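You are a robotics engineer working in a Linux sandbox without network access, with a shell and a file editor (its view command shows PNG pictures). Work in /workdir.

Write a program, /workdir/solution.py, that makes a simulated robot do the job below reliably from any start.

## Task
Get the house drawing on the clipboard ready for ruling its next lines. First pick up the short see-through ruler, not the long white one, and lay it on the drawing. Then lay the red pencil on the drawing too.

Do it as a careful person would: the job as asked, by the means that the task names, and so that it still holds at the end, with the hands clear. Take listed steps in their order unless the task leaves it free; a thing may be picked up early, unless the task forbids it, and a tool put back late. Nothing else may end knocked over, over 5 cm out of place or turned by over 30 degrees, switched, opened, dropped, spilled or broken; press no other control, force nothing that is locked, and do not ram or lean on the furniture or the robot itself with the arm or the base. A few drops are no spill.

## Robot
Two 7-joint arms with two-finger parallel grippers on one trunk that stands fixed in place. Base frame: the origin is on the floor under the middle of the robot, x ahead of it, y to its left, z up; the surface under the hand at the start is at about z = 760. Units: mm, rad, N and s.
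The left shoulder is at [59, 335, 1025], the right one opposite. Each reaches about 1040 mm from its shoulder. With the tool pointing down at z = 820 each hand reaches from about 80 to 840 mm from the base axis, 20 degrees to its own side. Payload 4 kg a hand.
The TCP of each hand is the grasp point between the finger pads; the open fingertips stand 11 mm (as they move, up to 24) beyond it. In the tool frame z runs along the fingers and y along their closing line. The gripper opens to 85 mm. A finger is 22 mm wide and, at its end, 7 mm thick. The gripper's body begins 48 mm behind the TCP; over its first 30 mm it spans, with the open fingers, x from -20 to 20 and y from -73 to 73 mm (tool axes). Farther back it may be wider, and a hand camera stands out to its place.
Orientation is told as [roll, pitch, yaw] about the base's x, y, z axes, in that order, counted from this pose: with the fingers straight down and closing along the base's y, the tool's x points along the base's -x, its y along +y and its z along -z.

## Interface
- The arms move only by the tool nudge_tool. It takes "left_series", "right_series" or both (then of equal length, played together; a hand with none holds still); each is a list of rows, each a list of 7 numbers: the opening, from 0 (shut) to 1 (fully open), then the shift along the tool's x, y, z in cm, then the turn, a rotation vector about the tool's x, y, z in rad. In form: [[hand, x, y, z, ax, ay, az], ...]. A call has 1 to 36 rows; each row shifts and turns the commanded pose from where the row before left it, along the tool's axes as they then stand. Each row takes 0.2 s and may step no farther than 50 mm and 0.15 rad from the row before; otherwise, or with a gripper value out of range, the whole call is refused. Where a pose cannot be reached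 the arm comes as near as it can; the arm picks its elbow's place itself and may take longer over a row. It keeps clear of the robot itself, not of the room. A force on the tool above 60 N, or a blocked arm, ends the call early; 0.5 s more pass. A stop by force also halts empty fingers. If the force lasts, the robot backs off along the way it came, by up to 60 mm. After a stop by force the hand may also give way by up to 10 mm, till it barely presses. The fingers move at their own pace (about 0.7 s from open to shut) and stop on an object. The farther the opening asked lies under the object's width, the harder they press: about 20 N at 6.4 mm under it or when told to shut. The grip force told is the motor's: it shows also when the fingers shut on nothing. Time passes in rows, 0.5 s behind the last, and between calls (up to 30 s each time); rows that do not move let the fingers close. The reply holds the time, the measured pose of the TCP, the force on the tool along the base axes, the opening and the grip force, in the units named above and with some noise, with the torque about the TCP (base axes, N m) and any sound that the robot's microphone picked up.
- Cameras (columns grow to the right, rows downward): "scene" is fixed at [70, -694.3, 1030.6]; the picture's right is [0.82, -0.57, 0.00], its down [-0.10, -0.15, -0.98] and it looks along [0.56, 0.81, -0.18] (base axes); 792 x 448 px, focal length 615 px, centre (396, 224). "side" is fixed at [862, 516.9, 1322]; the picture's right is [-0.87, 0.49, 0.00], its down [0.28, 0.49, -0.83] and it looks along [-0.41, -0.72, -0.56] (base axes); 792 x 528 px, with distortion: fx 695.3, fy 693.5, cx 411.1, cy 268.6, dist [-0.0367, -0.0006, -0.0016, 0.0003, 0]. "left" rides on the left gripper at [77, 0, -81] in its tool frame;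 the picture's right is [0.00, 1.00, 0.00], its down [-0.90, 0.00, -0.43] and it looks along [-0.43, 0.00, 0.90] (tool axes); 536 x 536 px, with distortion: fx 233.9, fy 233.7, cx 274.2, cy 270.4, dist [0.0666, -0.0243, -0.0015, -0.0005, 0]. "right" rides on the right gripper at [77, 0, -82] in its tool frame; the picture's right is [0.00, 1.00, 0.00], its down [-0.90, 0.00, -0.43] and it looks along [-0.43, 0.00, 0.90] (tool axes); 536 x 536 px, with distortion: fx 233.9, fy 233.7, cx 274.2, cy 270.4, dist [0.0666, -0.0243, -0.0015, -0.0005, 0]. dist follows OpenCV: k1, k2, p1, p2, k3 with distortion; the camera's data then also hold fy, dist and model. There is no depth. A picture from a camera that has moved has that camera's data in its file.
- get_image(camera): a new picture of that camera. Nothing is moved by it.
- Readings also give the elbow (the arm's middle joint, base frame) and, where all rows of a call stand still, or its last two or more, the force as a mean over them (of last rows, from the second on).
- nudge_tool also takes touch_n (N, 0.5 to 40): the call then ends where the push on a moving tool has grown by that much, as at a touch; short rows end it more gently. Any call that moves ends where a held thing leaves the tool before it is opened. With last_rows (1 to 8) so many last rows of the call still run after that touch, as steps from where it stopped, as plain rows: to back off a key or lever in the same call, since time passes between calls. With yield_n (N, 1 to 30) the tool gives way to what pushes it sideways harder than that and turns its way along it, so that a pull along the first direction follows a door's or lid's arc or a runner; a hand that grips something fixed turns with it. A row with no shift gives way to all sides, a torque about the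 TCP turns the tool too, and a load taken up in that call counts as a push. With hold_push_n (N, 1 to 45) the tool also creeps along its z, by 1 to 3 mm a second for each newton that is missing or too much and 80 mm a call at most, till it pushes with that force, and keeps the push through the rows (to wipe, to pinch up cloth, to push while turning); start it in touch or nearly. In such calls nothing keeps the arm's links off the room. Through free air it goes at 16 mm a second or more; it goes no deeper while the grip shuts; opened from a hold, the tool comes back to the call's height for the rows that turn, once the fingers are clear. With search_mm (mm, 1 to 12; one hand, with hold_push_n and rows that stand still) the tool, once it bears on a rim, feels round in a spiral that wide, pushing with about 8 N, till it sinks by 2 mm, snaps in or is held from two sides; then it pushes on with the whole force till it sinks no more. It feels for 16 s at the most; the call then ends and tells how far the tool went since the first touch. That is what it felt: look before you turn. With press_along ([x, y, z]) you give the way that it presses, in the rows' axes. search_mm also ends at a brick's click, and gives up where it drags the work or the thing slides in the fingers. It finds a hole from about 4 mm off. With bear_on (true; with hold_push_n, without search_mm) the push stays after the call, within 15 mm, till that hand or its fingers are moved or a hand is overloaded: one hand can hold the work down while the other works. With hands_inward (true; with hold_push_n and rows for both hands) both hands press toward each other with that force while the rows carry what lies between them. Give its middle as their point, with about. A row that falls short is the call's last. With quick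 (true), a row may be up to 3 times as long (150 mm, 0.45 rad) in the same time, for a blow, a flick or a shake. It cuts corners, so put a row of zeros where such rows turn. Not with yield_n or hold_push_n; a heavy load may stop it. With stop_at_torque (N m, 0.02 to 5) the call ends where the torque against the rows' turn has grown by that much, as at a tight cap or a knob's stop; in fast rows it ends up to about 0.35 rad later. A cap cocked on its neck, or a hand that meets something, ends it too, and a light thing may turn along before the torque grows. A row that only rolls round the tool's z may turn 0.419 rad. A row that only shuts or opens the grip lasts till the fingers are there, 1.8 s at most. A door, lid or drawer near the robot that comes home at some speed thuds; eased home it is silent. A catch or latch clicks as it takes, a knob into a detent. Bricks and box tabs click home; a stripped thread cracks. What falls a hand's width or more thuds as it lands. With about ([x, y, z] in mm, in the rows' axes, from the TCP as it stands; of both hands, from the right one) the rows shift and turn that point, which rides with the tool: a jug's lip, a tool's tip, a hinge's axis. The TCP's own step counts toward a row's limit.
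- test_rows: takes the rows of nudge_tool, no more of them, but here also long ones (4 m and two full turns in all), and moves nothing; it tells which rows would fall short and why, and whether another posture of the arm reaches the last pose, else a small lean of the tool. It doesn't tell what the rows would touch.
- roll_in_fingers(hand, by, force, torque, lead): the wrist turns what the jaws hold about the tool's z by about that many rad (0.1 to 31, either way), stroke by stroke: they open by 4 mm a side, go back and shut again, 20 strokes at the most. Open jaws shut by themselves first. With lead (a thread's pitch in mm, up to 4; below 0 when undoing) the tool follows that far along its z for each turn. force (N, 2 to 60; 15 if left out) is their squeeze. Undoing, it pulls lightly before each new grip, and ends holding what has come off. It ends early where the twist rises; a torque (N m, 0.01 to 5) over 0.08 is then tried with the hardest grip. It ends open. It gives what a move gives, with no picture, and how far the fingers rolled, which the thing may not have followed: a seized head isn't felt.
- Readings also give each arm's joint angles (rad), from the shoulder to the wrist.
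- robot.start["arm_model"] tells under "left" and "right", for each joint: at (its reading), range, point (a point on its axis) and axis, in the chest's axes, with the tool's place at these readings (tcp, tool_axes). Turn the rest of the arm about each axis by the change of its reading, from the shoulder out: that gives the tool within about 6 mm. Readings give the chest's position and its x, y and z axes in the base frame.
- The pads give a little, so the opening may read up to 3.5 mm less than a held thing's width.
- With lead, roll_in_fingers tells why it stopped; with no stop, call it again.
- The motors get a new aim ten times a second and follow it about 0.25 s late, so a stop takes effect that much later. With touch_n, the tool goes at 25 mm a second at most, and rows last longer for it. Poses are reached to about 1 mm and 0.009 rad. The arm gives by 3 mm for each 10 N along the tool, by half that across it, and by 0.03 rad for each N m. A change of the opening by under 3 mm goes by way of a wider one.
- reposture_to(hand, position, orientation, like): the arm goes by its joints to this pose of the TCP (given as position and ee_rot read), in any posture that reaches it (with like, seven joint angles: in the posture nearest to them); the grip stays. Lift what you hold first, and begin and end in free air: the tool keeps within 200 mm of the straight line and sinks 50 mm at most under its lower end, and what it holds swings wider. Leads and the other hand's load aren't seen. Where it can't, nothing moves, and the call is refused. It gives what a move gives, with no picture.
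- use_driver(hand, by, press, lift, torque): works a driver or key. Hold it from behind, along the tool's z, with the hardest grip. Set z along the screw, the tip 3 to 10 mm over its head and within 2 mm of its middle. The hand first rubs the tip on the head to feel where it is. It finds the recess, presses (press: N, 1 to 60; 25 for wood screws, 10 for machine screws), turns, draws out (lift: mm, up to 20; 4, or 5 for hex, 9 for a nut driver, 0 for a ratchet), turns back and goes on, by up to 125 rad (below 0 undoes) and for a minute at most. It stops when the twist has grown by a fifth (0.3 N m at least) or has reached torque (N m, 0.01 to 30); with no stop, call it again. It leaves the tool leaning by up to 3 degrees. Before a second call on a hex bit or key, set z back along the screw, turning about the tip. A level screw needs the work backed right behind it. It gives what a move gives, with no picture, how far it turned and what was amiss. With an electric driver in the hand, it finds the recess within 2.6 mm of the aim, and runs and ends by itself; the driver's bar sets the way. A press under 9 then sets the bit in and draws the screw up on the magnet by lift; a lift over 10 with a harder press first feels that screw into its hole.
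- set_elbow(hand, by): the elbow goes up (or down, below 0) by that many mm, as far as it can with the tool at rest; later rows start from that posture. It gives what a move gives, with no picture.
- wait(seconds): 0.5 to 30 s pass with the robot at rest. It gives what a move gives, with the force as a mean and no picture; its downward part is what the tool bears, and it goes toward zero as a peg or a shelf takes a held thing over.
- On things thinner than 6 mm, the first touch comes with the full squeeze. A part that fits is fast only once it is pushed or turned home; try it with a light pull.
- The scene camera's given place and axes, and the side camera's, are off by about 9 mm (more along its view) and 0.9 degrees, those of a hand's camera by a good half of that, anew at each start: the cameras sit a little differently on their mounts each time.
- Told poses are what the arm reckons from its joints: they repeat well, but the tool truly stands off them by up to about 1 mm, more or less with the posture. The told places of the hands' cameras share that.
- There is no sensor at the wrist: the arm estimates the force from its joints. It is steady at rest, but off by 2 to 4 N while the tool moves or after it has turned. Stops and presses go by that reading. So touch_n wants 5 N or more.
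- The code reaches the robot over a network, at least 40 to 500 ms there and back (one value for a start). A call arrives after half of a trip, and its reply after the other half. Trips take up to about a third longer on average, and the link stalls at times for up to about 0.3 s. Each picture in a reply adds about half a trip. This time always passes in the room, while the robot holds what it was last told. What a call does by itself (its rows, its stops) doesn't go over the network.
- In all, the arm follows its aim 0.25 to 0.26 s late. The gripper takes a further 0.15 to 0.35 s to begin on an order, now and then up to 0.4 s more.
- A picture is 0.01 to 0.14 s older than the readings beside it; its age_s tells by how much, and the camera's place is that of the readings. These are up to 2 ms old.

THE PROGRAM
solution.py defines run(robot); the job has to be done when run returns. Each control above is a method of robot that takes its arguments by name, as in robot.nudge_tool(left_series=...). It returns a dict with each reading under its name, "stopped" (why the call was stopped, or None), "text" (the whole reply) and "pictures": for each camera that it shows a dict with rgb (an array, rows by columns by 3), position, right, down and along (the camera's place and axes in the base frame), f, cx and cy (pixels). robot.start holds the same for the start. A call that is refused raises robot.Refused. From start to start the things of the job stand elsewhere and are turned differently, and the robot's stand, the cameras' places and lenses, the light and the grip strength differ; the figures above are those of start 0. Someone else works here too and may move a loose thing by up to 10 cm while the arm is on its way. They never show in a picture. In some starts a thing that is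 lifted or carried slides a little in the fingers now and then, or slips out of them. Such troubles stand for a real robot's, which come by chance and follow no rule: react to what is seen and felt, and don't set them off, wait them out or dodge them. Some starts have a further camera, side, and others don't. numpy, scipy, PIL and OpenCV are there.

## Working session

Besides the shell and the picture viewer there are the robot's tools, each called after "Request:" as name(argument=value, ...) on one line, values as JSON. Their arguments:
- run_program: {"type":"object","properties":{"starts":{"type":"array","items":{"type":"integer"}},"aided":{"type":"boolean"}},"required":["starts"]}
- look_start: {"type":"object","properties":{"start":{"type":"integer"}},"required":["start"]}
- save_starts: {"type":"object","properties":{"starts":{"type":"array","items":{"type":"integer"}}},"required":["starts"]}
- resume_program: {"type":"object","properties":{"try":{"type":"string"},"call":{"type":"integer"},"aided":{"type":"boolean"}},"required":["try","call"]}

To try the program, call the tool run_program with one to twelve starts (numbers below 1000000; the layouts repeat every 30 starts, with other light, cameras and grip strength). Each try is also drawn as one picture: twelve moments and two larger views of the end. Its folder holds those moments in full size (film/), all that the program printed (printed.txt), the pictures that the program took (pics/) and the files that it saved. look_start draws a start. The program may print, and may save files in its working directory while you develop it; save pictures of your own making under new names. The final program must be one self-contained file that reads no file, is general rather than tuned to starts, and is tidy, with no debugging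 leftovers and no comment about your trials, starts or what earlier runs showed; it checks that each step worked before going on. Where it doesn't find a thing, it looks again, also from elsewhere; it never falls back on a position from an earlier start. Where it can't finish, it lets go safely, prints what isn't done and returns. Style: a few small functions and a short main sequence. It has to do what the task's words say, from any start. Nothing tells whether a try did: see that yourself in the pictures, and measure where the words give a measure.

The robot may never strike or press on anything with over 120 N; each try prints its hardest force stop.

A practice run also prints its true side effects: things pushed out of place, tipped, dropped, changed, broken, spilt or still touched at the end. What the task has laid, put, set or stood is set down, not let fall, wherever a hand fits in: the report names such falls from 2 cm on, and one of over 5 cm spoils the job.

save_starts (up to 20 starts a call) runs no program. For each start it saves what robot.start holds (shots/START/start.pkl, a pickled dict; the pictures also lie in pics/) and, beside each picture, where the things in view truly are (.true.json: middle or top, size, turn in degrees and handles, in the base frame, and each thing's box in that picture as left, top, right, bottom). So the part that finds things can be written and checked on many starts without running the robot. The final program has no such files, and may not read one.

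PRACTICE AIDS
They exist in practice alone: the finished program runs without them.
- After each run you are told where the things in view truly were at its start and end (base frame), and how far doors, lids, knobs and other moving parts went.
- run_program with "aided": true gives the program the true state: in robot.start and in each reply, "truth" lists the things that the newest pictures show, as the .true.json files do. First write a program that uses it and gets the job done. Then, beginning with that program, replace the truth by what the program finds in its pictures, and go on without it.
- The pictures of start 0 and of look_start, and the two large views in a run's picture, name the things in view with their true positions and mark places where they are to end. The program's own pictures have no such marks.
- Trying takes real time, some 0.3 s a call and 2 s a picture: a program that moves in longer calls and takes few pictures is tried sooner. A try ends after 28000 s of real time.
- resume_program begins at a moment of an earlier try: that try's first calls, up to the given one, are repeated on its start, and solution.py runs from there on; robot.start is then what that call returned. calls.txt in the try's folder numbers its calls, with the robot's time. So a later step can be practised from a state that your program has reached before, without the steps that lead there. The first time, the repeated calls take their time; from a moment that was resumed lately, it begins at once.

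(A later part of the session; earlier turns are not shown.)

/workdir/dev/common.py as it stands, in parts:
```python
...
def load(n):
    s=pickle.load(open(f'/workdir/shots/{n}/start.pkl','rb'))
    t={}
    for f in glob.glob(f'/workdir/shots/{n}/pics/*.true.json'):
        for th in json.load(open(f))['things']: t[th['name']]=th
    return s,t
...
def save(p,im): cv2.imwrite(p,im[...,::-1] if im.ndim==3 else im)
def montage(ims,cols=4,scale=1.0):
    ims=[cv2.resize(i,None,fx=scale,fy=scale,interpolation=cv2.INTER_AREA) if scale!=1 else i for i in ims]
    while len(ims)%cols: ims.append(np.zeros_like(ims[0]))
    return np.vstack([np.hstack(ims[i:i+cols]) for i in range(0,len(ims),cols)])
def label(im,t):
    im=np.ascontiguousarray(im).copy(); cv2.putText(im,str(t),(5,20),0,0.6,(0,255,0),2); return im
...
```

View /workdir/dev/m0.png

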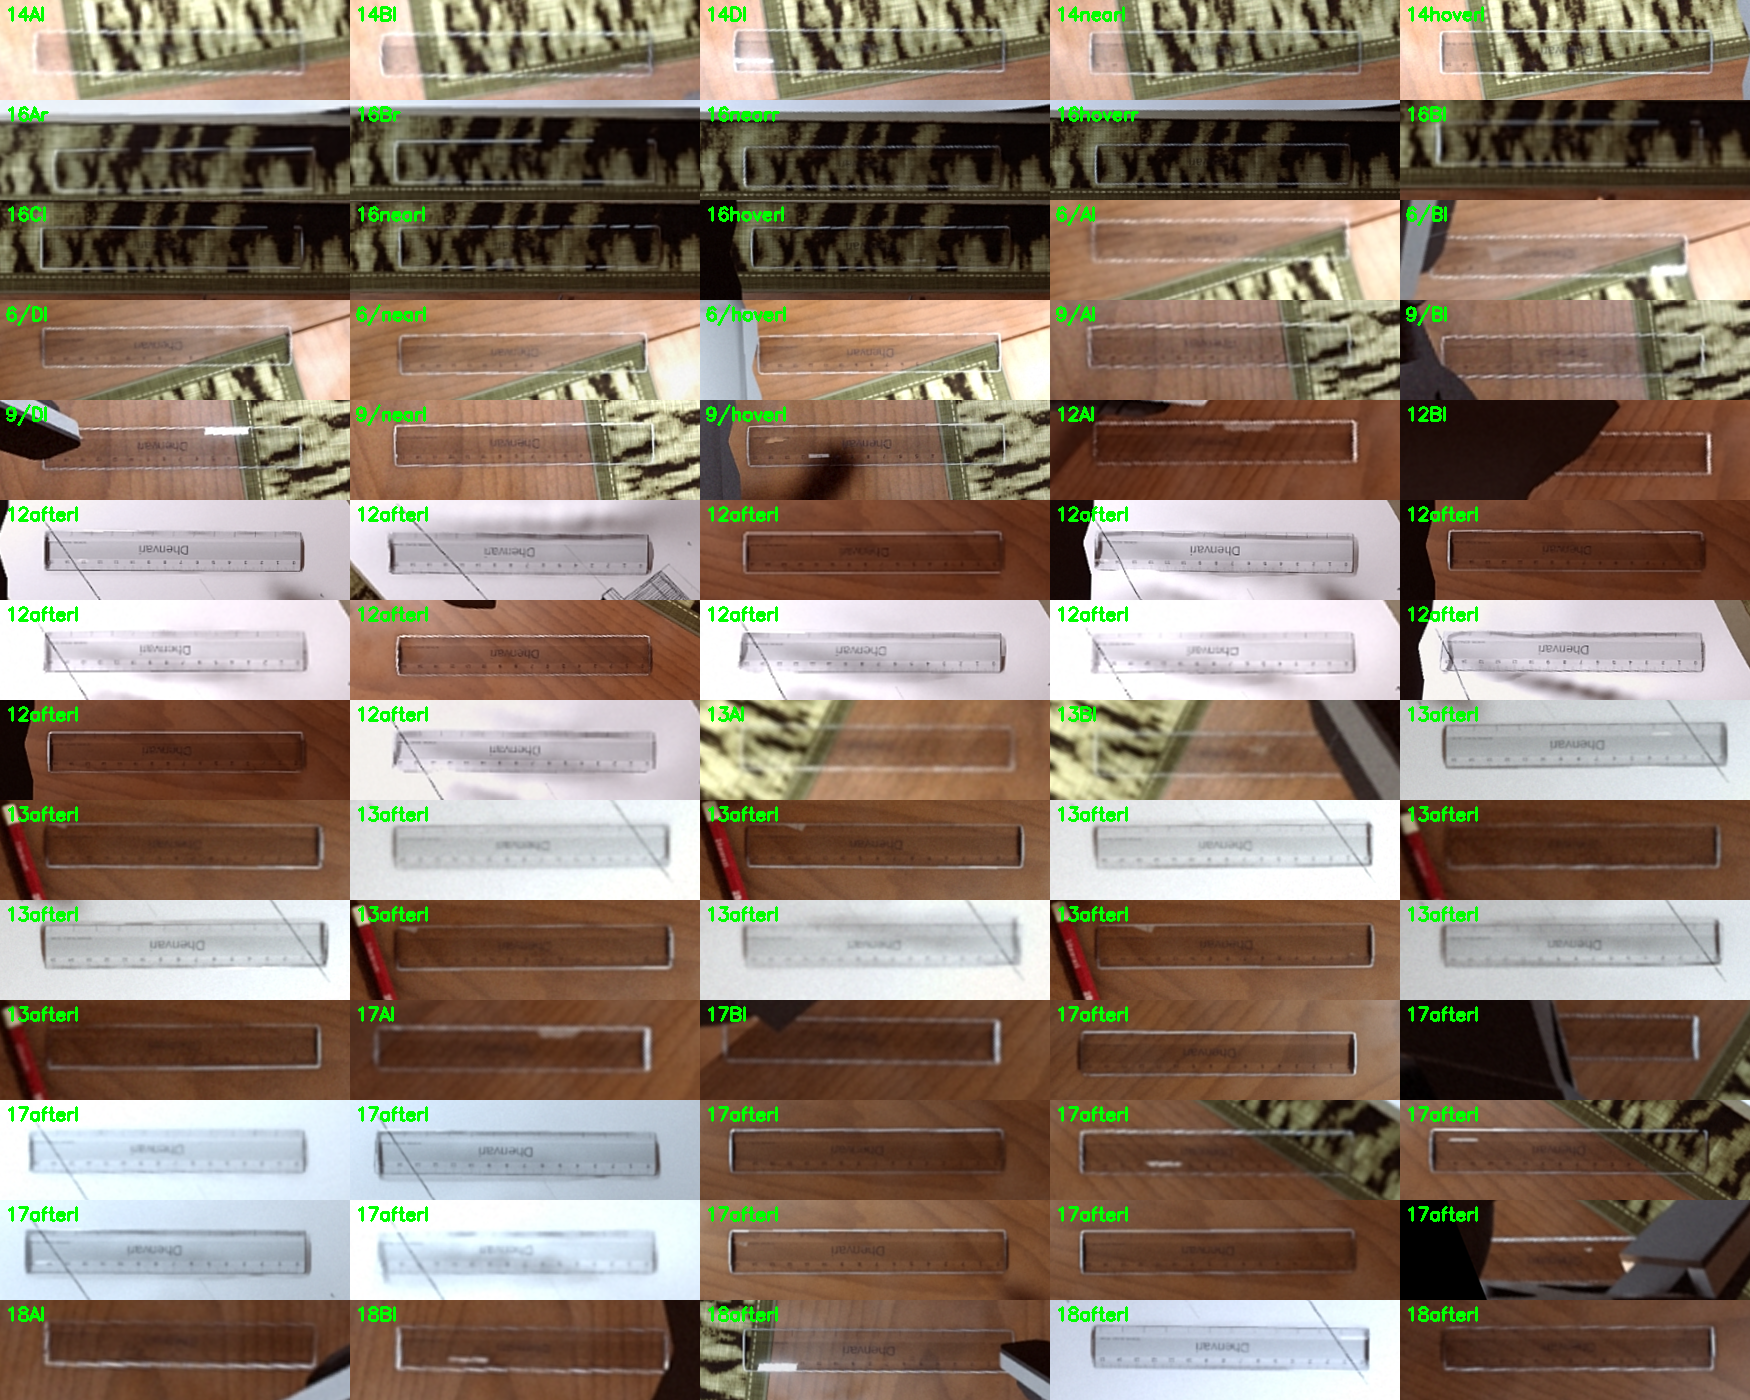

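```bash
cd /workdir/dev; cat > vis.py <<'E'
import itertools

import cv2
import numpy as np
from scipy.optimize import least_squares
from scipy.spatial.transform import Rotation as Rot

DESK_Z = 760.0

def unit(angle):
    return np.array([np.cos(angle), np.sin(angle)])

class Grid:
    """A level raster in the base frame: columns run along `angle`, rows to its left."""

    def __init__(self, centre, size, angle=0.0, step=1.0, z=DESK_Z):
        self.centre, self.angle, self.step, self.z = np.asarray(centre, float), angle, step, z
        self.cols, self.rows = (int(s / step) | 1 for s in size)

    def place(self, col, row):
        along = (np.asarray(col, float) - self.cols // 2)[..., None] * unit(self.angle)
        across = (np.asarray(row, float) - self.rows // 2)[..., None] * unit(self.angle + np.pi / 2)
        return self.centre + self.step * (along + across)

    def points(self):
        xy = self.place(*np.meshgrid(np.arange(self.cols), np.arange(self.rows)))
        return np.dstack([xy, np.full(xy.shape[:2], self.z)])

class View:
    """A hand camera's picture; `mount` is the camera's shift and turn from its told place."""

    def __init__(self, picture, mount=np.zeros(6)):
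        told = np.column_stack([picture[k] for k in ("right", "down", "along")])
        self.picture = picture
        self.eye = picture["position"] + told @ mount[:3]
        self.axes = told @ Rot.from_rotvec(mount[3:]).as_matrix()

    def rays(self, points):
        return (points - self.eye) @ self.axes

    def ground(self, rays, z=DESK_Z):
        way = rays @ self.axes.T
        return self.eye[:2] + way[:, :2] * ((z - self.eye[2]) / way[:, 2:])

    def flat(self, grid):
        """The picture laid out on a grid, and where it shows more than the open fingers."""
        pic, rays = self.picture, self.rays(grid.points()).astype(np.float32)
        depth = np.maximum(rays[..., 2], 1.0)
        x, y = np.clip(rays[..., 0] / depth, -2, 2), np.clip(rays[..., 1] / depth, -2, 2)
        r2 = x * x + y * y
        k1, k2, p1, p2, k3 = pic.get("dist", np.zeros(5))
        gain = 1 + r2 * (k1 + r2 * (k2 + r2 * k3))
        u = pic["f"] * (x * gain + 2 * p1 * x * y + p2 * (r2 + 2 * x * x)) + pic["cx"]
        v = pic.get("fy", pic["f"]) * (y * gain + p1 * (r2 + 2 * y * y) + 2 * p2 * x * y) + pic["cy"]
        rows, cols = pic["rgb"].shape[:2]
        seen = (r2 < 2.6) & (u > 1) & (u < cols - 2) & (v > 1) & (v < rows - 2)
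        seen &= (y < 0.1) | ((np.abs(x) < 0.26) & (y < 0.66))
        rgb = cv2.remap(pic["rgb"].astype(np.float32), u.astype(np.float32), v.astype(np.float32),
                        cv2.INTER_CUBIC, borderMode=cv2.BORDER_REPLICATE)
        return np.clip(rgb, 0, 255), seen

def blur(image, sigma):
    return cv2.GaussianBlur(image, (0, 0), sigma)

def shared_points(a, b, half=16, reach=16):
    grid = Grid((a.eye[:2] + b.eye[:2]) / 2 + (60, 0), (800, 900), step=1.5)
    grains, masks = [], []
    for view, margin in ((a, half), (b, half + reach // 2)):
        rgb, seen = view.flat(grid)
        grey = np.log(rgb.mean(2) + 15)
        grains.append(blur(grey, 0.8) - blur(grey, 4))
        masks.append(cv2.erode(seen.astype(np.uint8), np.ones((2 * margin + 1,) * 2)))
    pairs, edge = [], half + reach
    for r, c in itertools.product(range(edge, grid.rows - edge, half), range(edge, grid.cols - edge, half)):
        if not (masks[0][r, c] and masks[1][r, c]):
            continue
        patch = grains[0][r - half:r + half + 1, c - half:c + half + 1]
        fit = cv2.matchTemplate(grains[1][r - edge:r + edge + 1, c - edge:c + edge + 1], patch, cv2.TM_CCOEFF_NORMED)
        _, best, _, (j, i) = cv2.minMaxLoc(fit)
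        rival = cv2.circle(fit.copy(), (j, i), 4, -1, -1).max()
        if best < 0.6 or best - rival < 0.15 or not (0 < i < 2 * reach and 0 < j < 2 * reach):
            continue
        di, dj = (0.5 * (lo - hi) / (lo + hi - 2 * best) for lo, hi in (fit[[i - 1, i + 1], j], fit[i, [j - 1, j + 1]]))
        pairs.append([a.rays(np.append(grid.place(c, r), DESK_Z)),
                      b.rays(np.append(grid.place(c + j + dj - reach, r + i + di - reach), DESK_Z))])
    return np.reshape(pairs, (-1, 2, 3))

def fit_mount(pictures, verbose=False):
    mount = np.zeros(6)
    spread = np.array([4, 4, 4, 0.01, 0.01, 0.01])
    for scale in (1.5, 0.4):
        matches = [(a, b, shared_points(View(a, mount), View(b, mount))) for a, b in itertools.combinations(pictures, 2)]
        def misses(m):
            gaps = [View(a, m).ground(rays[:, 0]) - View(b, m).ground(rays[:, 1]) for a, b, rays in matches]
            return np.concatenate([np.concatenate(gaps).ravel(), 0.3 * m / spread])
        s = least_squares(misses, mount, loss="soft_l1" if scale>1 else "cauchy", f_scale=scale, x_scale=spread)
        mount = s.x
    if verbose: print([len(m[2]) for m in matches], np.round(mount[:3],1), np.round(np.degrees(mount[3:]),2), 'med',np.round(np.median(np.abs(s.fun)),2))
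    return mount
E
cat > v.py <<'E'
from common import *
from vis import *
import time
M={}
for f in sorted(glob.glob('../runs/00[89]*/log.pkl')):
    L=pickle.load(open(f,'rb'))
    for side in ('left','right'):
        P=[e['pic'] for e in L if e['side']==side and e['tag'] in ('start','A','B')]
        if len(P)<3: continue
        print(f,side,len(P),end=' '); t=time.time(); M[f,side]=fit_mount(P,True)
        P=[e['pic'] for e in L if e['side']==side and e['tag'] in ('start','A','B','C','D','near','hover')]
        if len(P)>3: print('    all',round(time.time()-t,1),end=' '); fit_mount(P,True)
pickle.dump(M,open('mounts.pkl','wb'))
print(P[0]['position'],P[1]['right'],P[0]['dist'],P[0]['f'])
E
python v.py
```

```text
../runs/008_start14/log.pkl left 3 [172, 27, 105] [1.4 0.1 3.2] [0.24 0.16 0.11] med 0.15
    all 1.1 [176, 27, 0, 41, 48, 18, 106, 51, 106, 65, 28, 61, 70, 17, 3, 31, 0, 0, 46, 21, 42] [0.6 0.3 3.4] [0.26 0.25 0.18] med 0.19
../runs/008_start14/log.pkl right 3 [148, 80, 63] [-3.1 -1.  -0.8] [-0.38  0.16  0.16] med 0.2
    all 1.3 [147, 82, 26, 12, 62, 0, 0, 15, 7, 54] [-3.5 -0.5 -1. ] [-0.33  0.21  0.27] med 0.2
../runs/008_start16/log.pkl left 3 [182, 108, 111] [ 2.   0.5 -3. ] [-0.53 -0.05  0.05] med 0.1
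    all 1.0 [178, 107, 66, 50, 37, 13, 113, 67, 115, 6, 0, 73, 75, 37, 19, 34, 39, 16, 0, 0, 42] [ 1.5 -0.  -3.3] [-0.61  0.01  0.06] med 0.21
../runs/008_start16/log.pkl right 3 [147, 25, 67] [ 1.8 -5.7 -6.2] [ 0.24 -0.13 -0.06] med 0.17
    all 1.3 [148, 20, 18, 2, 69, 68, 33, 39, 27, 37] [ 1.9 -5.5 -6.1] [ 0.26 -0.14 -0.07] med 0.16
../runs/008_start6/log.pkl left 3 [173, 98, 126] [ -2.8  -0.5 -14.3] [0.01 0.32 0.37] med 0.2
    all 1.1 [173, 99, 44, 46, 13, 4, 129, 83, 125, 76, 39, 72, 74, 28, 11, 34, 0, 0, 55, 35, 52] [ -3.1  -0.7 -14.5] [0.   0.34 0.44] med 0.28
../runs/008_start6/log.pkl right 3 [134, 34, 51] [-0.6  7.1 15.5] [0.01 0.07 0.06] med 0.15
    all 1.3 [136, 34, 13, 7, 51, 17, 9, 0, 0, 10] [-0.5  6.9 15.4] [-0.02  0.06  0.05] med 0.19
../runs/008_start9/log.pkl left 3 [210, 88, 116] [ 6.   0.  -4.6] [ 0.06 -0.28  0.61] med 0.16
    all 1.2 [212, 88, 10, 65, 56, 39, 116, 62, 120, 99, 57, 59, 71, 47, 42, 24, 10, 2, 88, 56, 58] [ 5.5 -0.  -4.7] [ 0.05 -0.23  0.65] med 0.15
../runs/008_start9/log.pkl right 3 [113, 71, 71] [ 1.8  0.3 -0.6] [-0.66 -0.2   0.22] med 0.22
    all 1.3 [118, 74, 87, 43, 71, 18, 9, 22, 9, 50] [ 1.2  0.4 -0.2] [-0.64 -0.14  0.21] med 0.16
../runs/009_start12/log.pkl left 3 [192, 104, 123] [ 2.6 -0.3 -8.6] [ 0.12 -0.42 -0.4 ] med 0.29
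../runs/009_start13/log.pkl left 3 [230, 80, 112] [-2.  -5.6  6.6] [-0.4  -0.05  0.03] med 0.13
../runs/009_start17/log.pkl left 3 [194, 99, 112] [ 0.2 -2.7  6.3] [ 0.5  -0.1   0.06] med 0.18
../runs/009_start18/log.pkl left 3 [199, 76, 86] [ 1.7 -2.4  4.4] [-0.03 -0.51 -0.05] med 0.12
../runs/009_start9/log.pkl left 3 [213, 89, 116] [ 6.   0.1 -4.8] [ 0.06 -0.27  0.57] med 0.16Traceback (most recent call last):
  File "/workdir/dev/v.py", line 14, in <module>
    print(P[0]['position'],P[1]['right'],P[0]['dist'],P[0]['f'])
          ~^^^
IndexError: list index out of range
```

```bash
cd /workdir/dev; cat >> vis.py <<'E'

RULER = (160.0, 25.0)

def shifted(image, rows=0.0, cols=0.0):
    """At each cell, the image's value that many rows and columns farther on."""
    move = np.float32([[1, 0, -cols], [0, 1, -rows]])
    return cv2.warpAffine(image, move, image.shape[::-1])

def mean_along(image, cells):
    return cv2.blur(image, (int(cells) | 1, 1), borderType=cv2.BORDER_CONSTANT)

def paper_like(rgb):
    low, high = rgb.min(2), rgb.max(2)
    return (low > 0.72 * high) & (low > 70)

def ruler_layers(rgb, seen):
    shade = np.log(rgb[..., 2] + 30)
    seen = cv2.erode(seen.astype(np.float32), np.ones((7, 7)))
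    paper = cv2.erode(paper_like(blur(rgb, 1.5)).astype(np.float32), np.ones((5, 5)))
    return np.dstack([shade, seen, paper])

def edge_pair(layers, step, length, gap):
    """How well two level edges of clear plastic show: pale lines, or on paper a step to grey."""
    shade, seen, paper = cv2.split(layers)
    shade = mean_along(shade, 7 / step)
    before, behind = shifted(shade, -round(2.6 / step)), shifted(shade, round(2.6 / step))
    line = np.clip((shade - np.maximum(before, behind)) / 0.05, -0.2, 1)
    fall = shifted(shade, -round(1.6 / step)) - shifted(shade, round(1.6 / step))
    sides = []
    for sign in (-1, 1):
        step_ = np.clip(-sign * fall / 0.07, -0.2, 1)
        shows = seen * (line + paper * (step_ - line))
        sides.append(shifted(mean_along(shows, length / step), sign * gap / 2 / step))
    return sides

def ruler_score(layers, step):
    a, b = edge_pair(layers, step, 158, 24.2)
    c, d = edge_pair(cv2.transpose(layers), step, 21, 159)
    return 0.35 * np.minimum(a, b) + 0.2 * (a + b) + 0.125 * cv2.transpose(c + d)

def sweep(view, grid, angles, layers, score):
    image = layers(*view.flat(grid))
    middle = (grid.cols // 2, grid.rows // 2)
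    found = []
    for angle in angles:
        turn = cv2.getRotationMatrix2D(middle, np.degrees(angle - grid.angle), 1.0)
        _, best, _, cell = cv2.minMaxLoc(score(cv2.warpAffine(image, turn, (grid.cols, grid.rows)), grid.step))
        found.append((best, grid.place(*cv2.invertAffineTransform(turn) @ (*cell, 1)), angle))
    return sorted(found, key=lambda f: -f[0])

def find(view, layers, score, z, n=3):
    span = min(900, 3.0 * (view.eye[2] - DESK_Z))
    centre = view.ground(np.array([[0, -0.2, 1.0]]))[0]
    rough = sweep(view, Grid(centre, (span, span), z=z), np.radians(np.arange(0, 180, 1.5)), layers, score)
    keep = []
    for f in rough:
        if all(np.linalg.norm(f[1] - k[1]) > 60 or abs(np.sin(f[2]-k[2]))>0.3 for k in keep) and len(keep) < n:
            keep.append(f)
    fine = [sweep(view, Grid(xy, (220, 60), a, 0.5, z), a + np.radians(np.arange(-2, 2.1, 0.25)), layers, score)[0] for _, xy, a in keep]
    return sorted(fine, key=lambda f: -f[0])
E
cat > ev.py <<'E'
from common import *
from vis import *
import time,sys
M=pickle.load(open('mounts.pkl','rb'))
for f in sorted(glob.glob('../runs/00[89]*/log.pkl')):
    k=0
    for e in pickle.load(open(f,'rb')):
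        if (f,e['side']) not in M or e['tag']=='start': continue
        if e['tag']=='after':
            k+=1
            if k>5: continue
        v=View(e['pic'],M[f,e['side']])
        T={t['name']:t for t in e['truth'] or []}
        t0=time.time(); F=find(v,ruler_layers,ruler_score,761.5)
        s=''; fp=0
        if 'short ruler' in T:
            t=T['short ruler']; a=np.radians(t['yaw']); vis=v.flat(Grid(t['centre'][:2],(160,25),a))[1].mean(); s='vis %.2f'%vis
        hit=False
        for sc,xy,an in F:
            if 'short ruler' in T:
                d=xy-t['centre'][:2]; da=np.degrees(np.arctan(np.tan(an-a)))
                if abs(d@unit(a+np.pi/2))<5 and abs(da)<5 and abs(d@unit(a))<100:
                    if not hit: s+=' HIT %.2f along %.1f across %.1f ang %.1f'%(sc,d@unit(a),d@unit(a+np.pi/2),da)
                    hit=True; continue
            fp=max(fp,sc)
        print(f.split('start')[1][:2],e['tag'],e['side'][0],'fp %.2f'%fp,s)
print(time.time()-t0)
E
python ev.py
```

```text
14 A l fp 0.63 vis 1.00 HIT 0.70 along -1.1 across -0.5 ang -0.0
14 A r fp 0.52 vis 0.00
14 B r fp 0.68 vis 0.00
14 near r fp 0.57 vis 0.24
14 hover r fp 0.45 vis 0.22
14 B l fp 0.53 vis 0.72
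14 C l fp 0.47 vis 0.00
14 D l fp 0.49 vis 1.00 HIT 0.80 along -0.3 across 0.4 ang -0.0
14 near l fp 0.42 vis 1.00 HIT 0.86 along -0.8 across 0.5 ang -0.2
14 hover l fp 0.41 vis 0.94 HIT 0.70 along -1.1 across 0.7 ang -0.2
16 A l fp 0.57 vis 0.47
16 A r fp 0.58 vis 1.00 HIT 0.80 along 0.6 across -1.2 ang 0.2
16 B r fp 0.61 vis 1.00 HIT 0.72 along 0.5 across 0.0 ang 0.2
16 near r fp 0.65 vis 1.00 HIT 0.86 along 0.9 across -1.1 ang -0.0
16 hover r fp 0.60 vis 1.00 HIT 0.88 along 0.6 across -0.6 ang -0.0
16 B l fp 0.52 vis 1.00 HIT 0.91 along 0.8 across 0.5 ang -0.2
16 C l fp 0.53 vis 1.00 HIT 0.93 along 0.7 across 0.5 ang 0.2
16 D l fp 0.45 vis 0.00
16 near l fp 0.50 vis 1.00 HIT 0.88 along 0.2 across 0.1 ang 0.2
16 hover l fp 0.49 vis 0.99 HIT 0.85 along 3.7 across -0.6 ang -0.2
6/ A l fp 0.56 vis 1.00 HIT 0.91 along -0.6 across 0.9 ang 0.0
6/ A r fp 0.51 vis 0.00
6/ B r fp 0.55 vis 0.00
6/ near r fp 0.47 vis 0.00
6/ hover r fp 0.45 vis 0.00
6/ B l fp 0.53 vis 0.03
6/ C l fp 0.46 vis 0.01
6/ D l fp 0.48 vis 1.00 HIT 0.89 along -0.6 across 0.5 ang 0.0
6/ near l fp 0.57 vis 1.00 HIT 0.91 along -0.3 across -0.2 ang 0.2
6/ hover l fp 0.52 vis 1.00 HIT 0.79 along -0.9 across 0.1 ang 0.2
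9/ A l fp 0.60 vis 1.00 HIT 0.85 along -1.3 across -1.2 ang -0.2
9/ A r fp 0.61 vis 0.00
9/ B r fp 0.57 vis 0.00
9/ near r fp 0.41 vis 0.00
9/ hover r fp 0.45 vis 0.00
9/ B l fp 0.57 vis 0.16
9/ C l fp 0.50 vis 0.00
9/ D l fp 0.51 vis 0.73 HIT 0.49 along -1.2 across -1.5 ang -0.5
9/ near l fp 0.54 vis 1.00 HIT 0.92 along -0.4 across -1.5 ang -0.2
9/ hover l fp 0.54 vis 0.98 HIT 0.78 along -0.6 across -1.5 ang -0.5
12 A l fp 0.55 vis 0.46
12 B l fp 0.53 vis 0.33
12 after l fp 0.66 vis 1.00 HIT 0.82 along 1.8 across -2.4 ang -0.0
12 after l fp 0.51 vis 1.00 HIT 0.91 along -4.3 across -1.8 ang -0.0
12 after l fp 0.53 vis 1.00 HIT 0.91 along -1.9 across -2.0 ang 0.7
12 after l fp 0.68 vis 1.00 HIT 0.85 along 4.0 across -3.9 ang -1.0
12 after l fp 0.53 vis 1.00 HIT 0.90 along -1.6 across -1.7 ang 0.5
13 A l fp 0.52 vis 1.00 HIT 0.89 along -0.6 across 0.3 ang -0.3
13 B l fp 0.63 vis 0.21
13 after l fp 0.64 vis 1.00 HIT 0.83 along 2.1 across 1.0 ang 0.5
13 after l fp 0.34 vis 1.00 HIT 0.90 along 0.5 across 0.6 ang 0.0
13 after l fp 0.51 vis 1.00 HIT 0.88 along 2.5 across 0.2 ang 0.5
13 after l fp 0.32 vis 0.90 HIT 0.79 along 0.9 across 0.3 ang -0.2
13 after l fp 0.50 vis 0.96 HIT 0.78 along -3.4 across 0.6 ang 0.5
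17 A l fp 0.64 vis 0.21
17 B l fp 0.66 vis 0.05
17 after l fp 0.39 vis 1.00 HIT 0.97 along -0.8 across -1.1 ang -0.5
17 after l fp 0.48 vis 0.00
17 after l fp 0.62 vis 1.00 HIT 0.62 along -1.8 across -0.9 ang -0.0
17 after l fp 0.64 vis 1.00 HIT 0.68 along 5.4 across -2.2 ang -0.3
17 after l fp 0.59 vis 0.94 HIT 0.72 along 5.8 across -0.4 ang -0.2
18 A l fp 0.59 vis 0.59 HIT 0.55 along -0.3 across 0.2 ang -0.5
18 B l fp 0.54 vis 0.49
18 after l fp 0.39 vis 0.81 HIT 0.60 along 0.4 across 1.8 ang -0.3
18 after l fp 0.48 vis 1.00 HIT 0.87 along 3.2 across 1.9 ang -0.8
18 after l fp 0.56 vis 1.00 HIT 0.88 along 0.1 across 0.8 ang 0.2
18 after l fp 0.36 vis 0.94 HIT 0.81 along 0.3 across 0.6 ang 0.0
18 after l fp 0.48 vis 0.98 HIT 0.74 along -5.4 across 1.1 ang 0.2
9/ A l fp 0.62 vis 1.00 HIT 0.83 along -1.3 across -1.1 ang 0.0
9/ B l fp 0.59 vis 0.17
9/ after l fp 0.66 vis 1.00 HIT 0.86 along -3.7 across -2.1 ang 0.5
9/ after l fp 0.38 vis 1.00 HIT 0.89 along 0.1 across -1.1 ang 0.7
9/ after l fp 0.57 vis 1.00 HIT 0.87 along -2.7 across -1.1 ang 0.3
9/ after l fp 0.50 vis 1.00 HIT 0.82 along -2.2 across -1.8 ang -0.2
9/ after l fp 0.58 vis 1.00 HIT 0.85 along 0.8 across -1.4 ang 0.5
5.537275552749634
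```

```bash
cd /workdir/dev; cat > ev.py <<'E'
from common import *
import vis
from vis import *
import time,sys
from multiprocessing import Pool
cv2.setNumThreads(1)
M=pickle.load(open('mounts.pkl','rb'))
def items():
    for f in sorted(glob.glob('../runs/00[89]*/log.pkl')):
        k=0
        for e in pickle.load(open(f,'rb')):
            if (f,e['side']) not in M or e['tag']=='start': continue
            if e['tag']=='after':
                k+=1
                if k>5: continue
            yield f.split('start')[1][:2]+e['tag']+e['side'][0],e,M[f,e['side']]
def one(it):
    name,e,m=it
    v=View(e['pic'],m)
    T={t['name']:t for t in e['truth'] or []}
    F=find(v,ruler_layers,ruler_score,761.5)
    out=[]; vis=0
    if 'short ruler' in T:
        t=T['short ruler']; a=np.radians(t['yaw']); vis=v.flat(Grid(t['centre'][:2],(160,25),a))[1].mean()
    hit=False
    for sc,xy,an in F:
        if 'short ruler' in T:
            d=xy-t['centre'][:2]; da=np.degrees(np.arctan(np.tan(an-a)))
            if abs(d@unit(a+np.pi/2))<5 and abs(da)<5 and abs(d@unit(a))<100:
                if not hit: out.append(('hit',name,sc,xy,an,vis))
                hit=True; continue
        out.append(('fp',name,sc,xy,an,vis))
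    if not hit and vis>0.9: out.append(('hit',name,0,np.array(t['centre'][:2]),a,vis))
    return [(*o,v) for o in out]
if __name__=='__main__':
    R=sum(Pool(2).map(one,list(items())),[])
    pickle.dump(R,open('cands.pkl','wb'))
    im=lambda o: label(o[6].flat(Grid(o[3],(210,60),o[4],0.6))[0].astype('u1'),'%s %.2f'%(o[1],o[2]))
    fp=sorted([o for o in R if o[0]=='fp'],key=lambda o:-o[2]); h=sorted([o for o in R if o[0]=='hit' and o[5]>0.9],key=lambda o:o[2])
    save('m0.png',montage([im(o) for o in fp[:30]+h[:10]],5))
E
time python ev.py
```

```text
real	6m6.227s
user	10m19.710s
sys	1m7.674s
```

View /workdir/dev/m0.png

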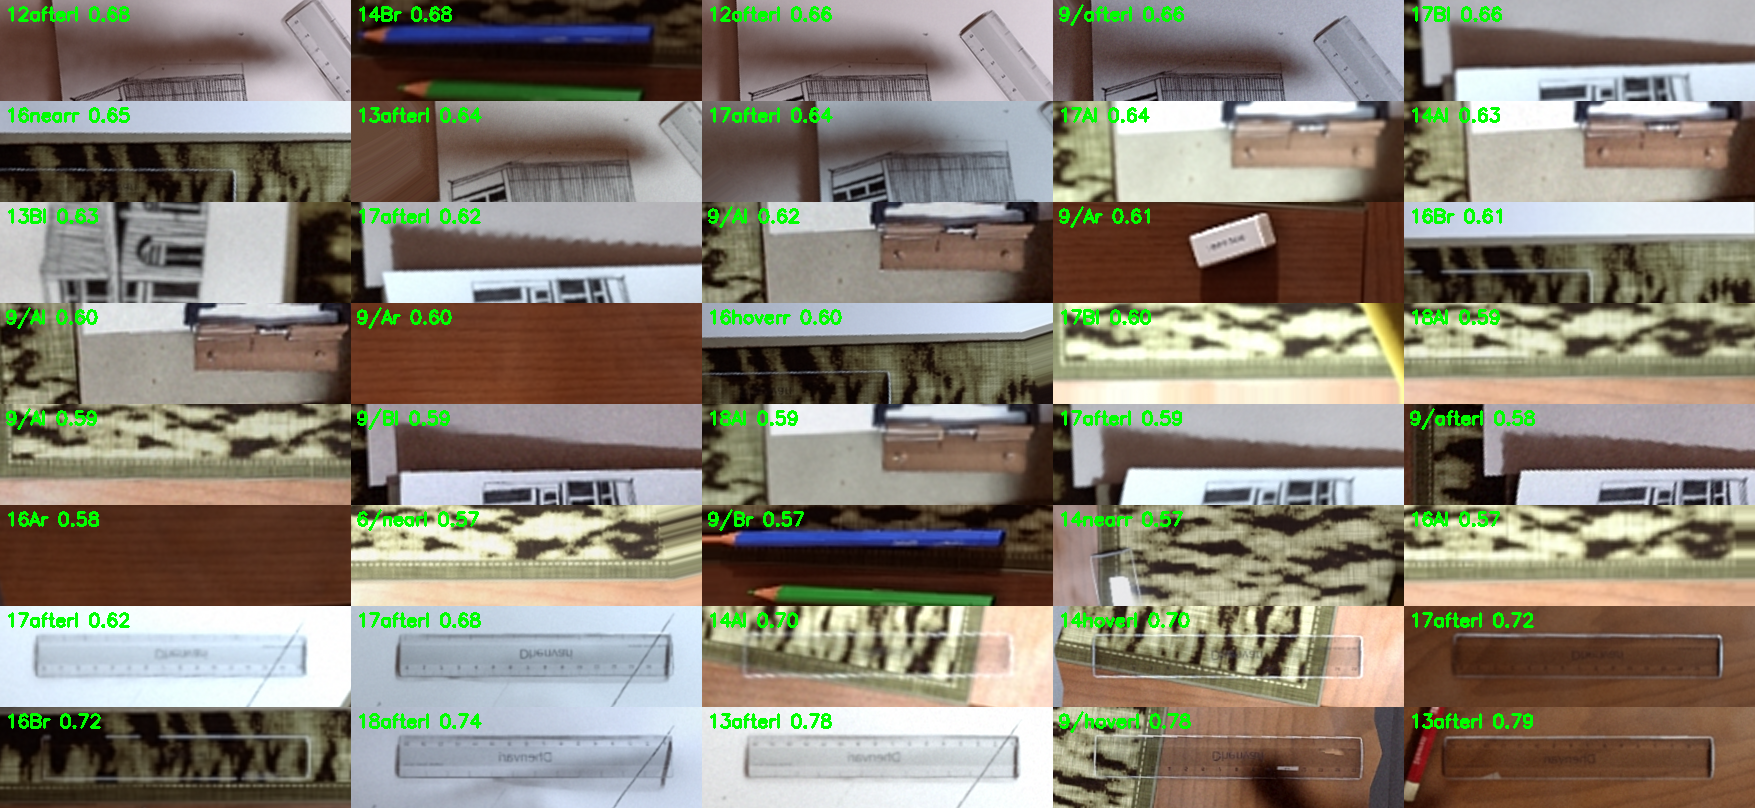

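```bash
cd /workdir/dev; cat > v.py <<'E'
from common import *
from vis import *
R=pickle.load(open('cands.pkl','rb'))
fp=sorted([o for o in R if o[0]=='fp'],key=lambda o:-o[2]); h=sorted([o for o in R if o[0]=='hit' and o[5]>0.9],key=lambda o:o[2])
sel=[o for o in h if 'after' not in o[1]][:16]+[h[4],h[9]]+[fp[i] for i in (1,16,18,20,26,29)]
ims=[]
for o in sel:
    rgb=o[6].flat(Grid(o[3],(200,50),o[4],0.7))[0]
    Y=rgb[...,:2].mean(2); B=rgb[...,2]
    ex=B-Y*blur(B,8)/blur(Y,8)
    ex=ex/(blur(Y,8)+40)
    f=np.clip(128+ex*1000,0,255)
    ims+= [label(rgb.astype('u1'),o[1]),np.dstack([f]*3).astype('u1')]
save('m0.png',montage(ims,6))
E
python v.py
```

```text
(no output)
```

View /workdir/dev/m0.png

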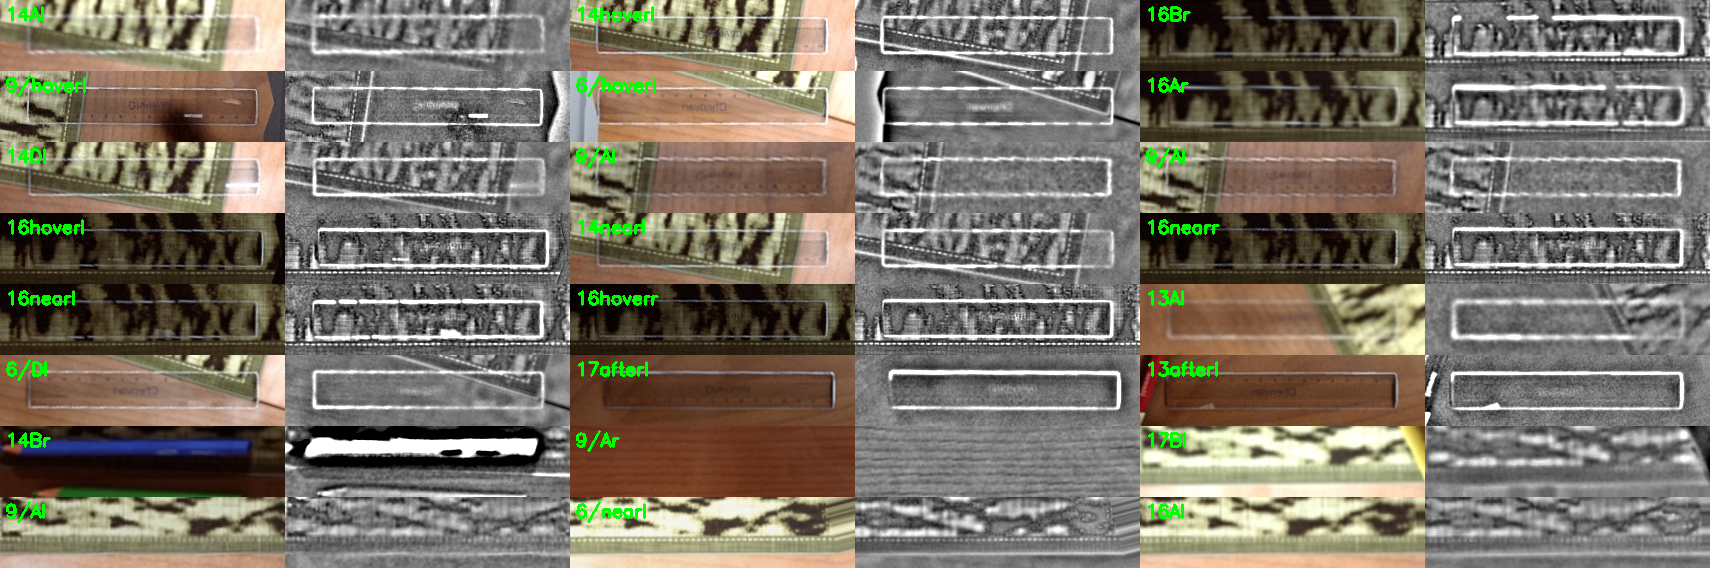

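```bash
cd /workdir/dev; python - <<'E'
s=open('vis.py').read()
s=s[:s.index('RULER = (160')]
s+='''
def shifted(image, rows):
    """At each cell, the image's value that many rows farther on."""
    return np.roll(image, -round(rows), axis=0)

def mean_along(image, cells):
    return cv2.blur(image, (int(cells) | 1, 1), borderType=cv2.BORDER_CONSTANT)

def paleness(rgb):
    """How much bluer a place is than its surroundings: the edges of clear plastic are."""
    warm, blue = rgb[..., :2].mean(2), rgb[..., 2]
    around = blur(warm, 8) + 1
    return (blue - warm * blur(blue, 8) / around) / (around + 40)

def line_pair(image, step, length, gap):
    image = mean_along(image, 7 / step)
    flanks = np.maximum(shifted(image, -2.6 / step), shifted(image, 2.6 / step))
    line = mean_along(np.clip((image - flanks) / 0.05, -0.4, 1), length / step)
    return shifted(line, -gap / 2 / step), shifted(line, gap / 2 / step)

def outline_score(image, step):
    a, b = line_pair(image, step, 158, 24.2)
    c, d = line_pair(cv2.transpose(image), step, 21, 159)
    return 0.35 * np.minimum(a, b) + 0.2 * (a + b) + 0.125 * cv2.transpose(c + d)

def sweep(view, grid, angles, layer, score):
    rgb, seen = view.flat(grid)
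    image = layer(rgb) * seen
    middle = (grid.cols // 2, grid.rows // 2)
    found = []
    for angle in angles:
        turn = cv2.getRotationMatrix2D(middle, np.degrees(angle - grid.angle), 1.0)
        _, best, _, cell = cv2.minMaxLoc(score(cv2.warpAffine(image, turn, (grid.cols, grid.rows)), grid.step))
        found.append((best, grid.place(*cv2.invertAffineTransform(turn) @ (*cell, 1)), angle))
    return sorted(found, key=lambda f: -f[0])

def find(view, layers, score, z, n=4):
    span = min(850, 2.8 * (view.eye[2] - DESK_Z))
    centre = view.ground(np.array([[0, -0.2, 1.0]]))[0]
    rough = sweep(view, Grid(centre, (span, span), step=1.35, z=z), np.radians(np.arange(0, 180, 2)), layers, score)
    keep = []
    for f in rough:
        if all(np.linalg.norm(f[1] - k[1]) > 25 or abs(np.sin(f[2]-k[2]))>0.3 for k in keep) and len(keep) < n:
            keep.append(f)
    fine = [sweep(view, Grid(xy, (220, 60), a, 0.5, z), a + np.radians(np.arange(-2, 2.1, 0.25)), layers, score)[0] for _, xy, a in keep]
    return sorted(fine, key=lambda f: -f[0])
ruler_layers,ruler_score=paleness,outline_score
'''
open('vis.py','w').write(s)
E
sed -i "s/ and o\[5\]>0.9\]/ and o[5]>0.9 and o[3][0]<660]/" ev.py; time python ev.py
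```

```text
real	0m27.991s
user	0m50.705s
sys	0m0.945s
```

View /workdir/dev/m0.png

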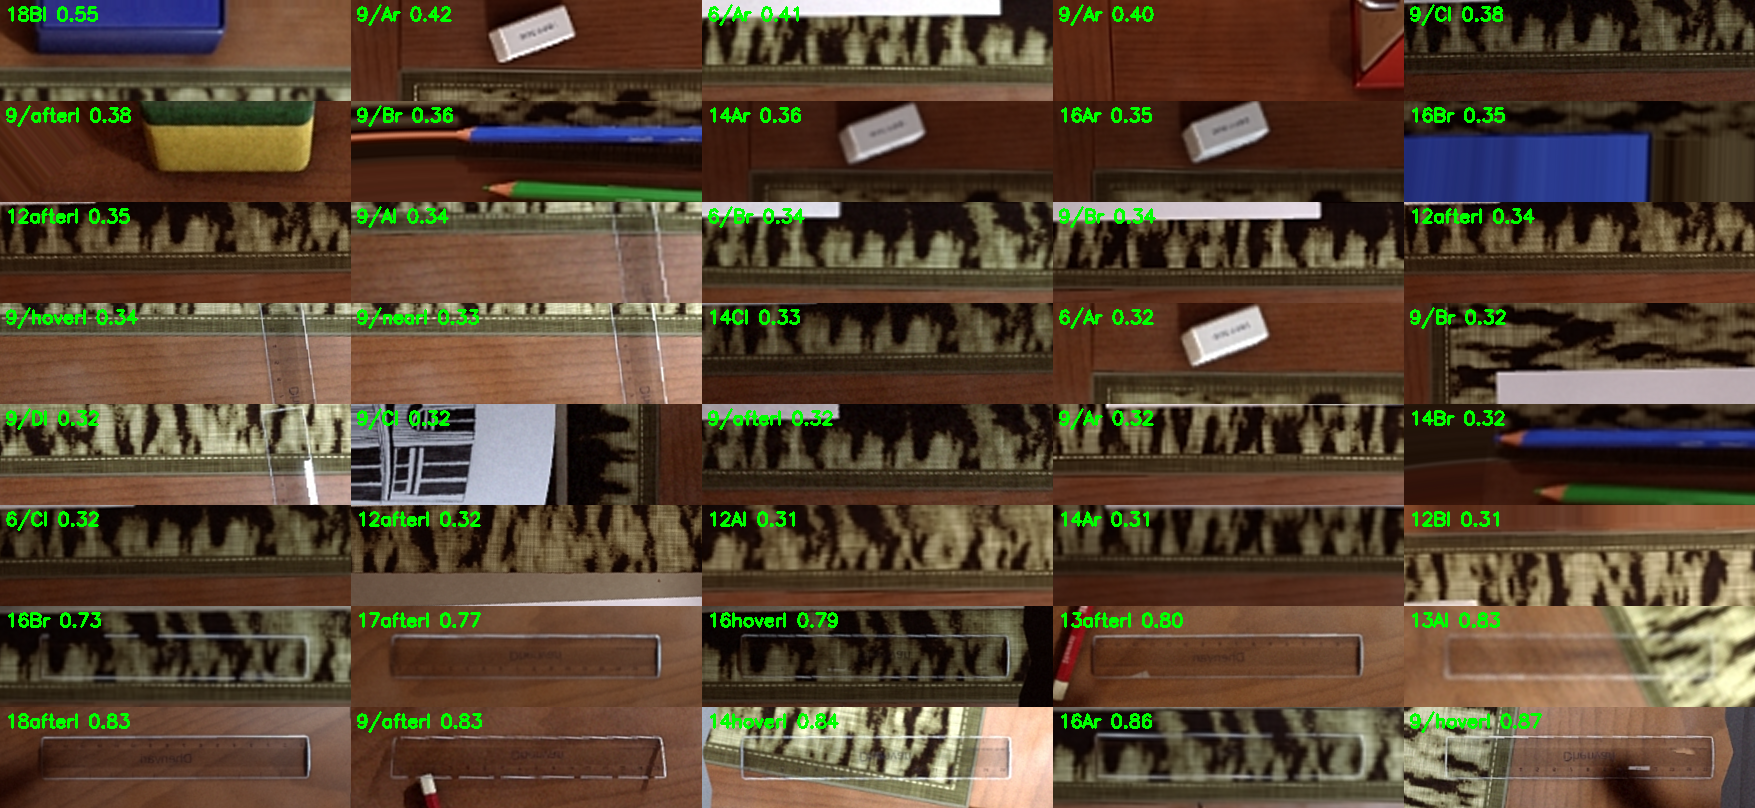

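View /workdir/start0/pics/000_side.png

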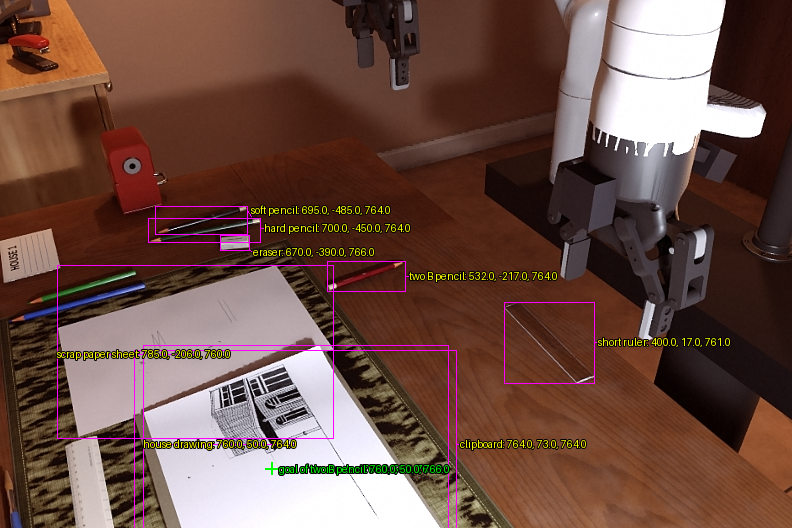

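```bash
cd /workdir/dev; cat > v.py <<'E'
from common import *
from vis import *
M=pickle.load(open('mounts.pkl','rb'))
ims=[]
for f in sorted(glob.glob('../runs/00[89]*/log.pkl'))[:8]:
    for e in pickle.load(open(f,'rb')):
        if e['tag']=='B' and (e['side']=='left' or '14' in f or '16' in f):
            v=View(e['pic'],M[f,e['side']]); rgb,seen=v.flat(Grid((720,-50),(480,860),step=2.6,z=763))
            r,g,b=cv2.split(np.log(rgb+12))
            red=np.clip((r+b-2*g)*128,0,255); wh=np.clip((b+2*(b-g)-3)*90,0,255)
            ims+=[rgb.astype('u1'),np.dstack([red]*3).astype('u1'),np.dstack([wh]*3).astype('u1')]
save('m0.png',montage(ims[:27],9))
E
python v.py
```

```text
(no output)
```

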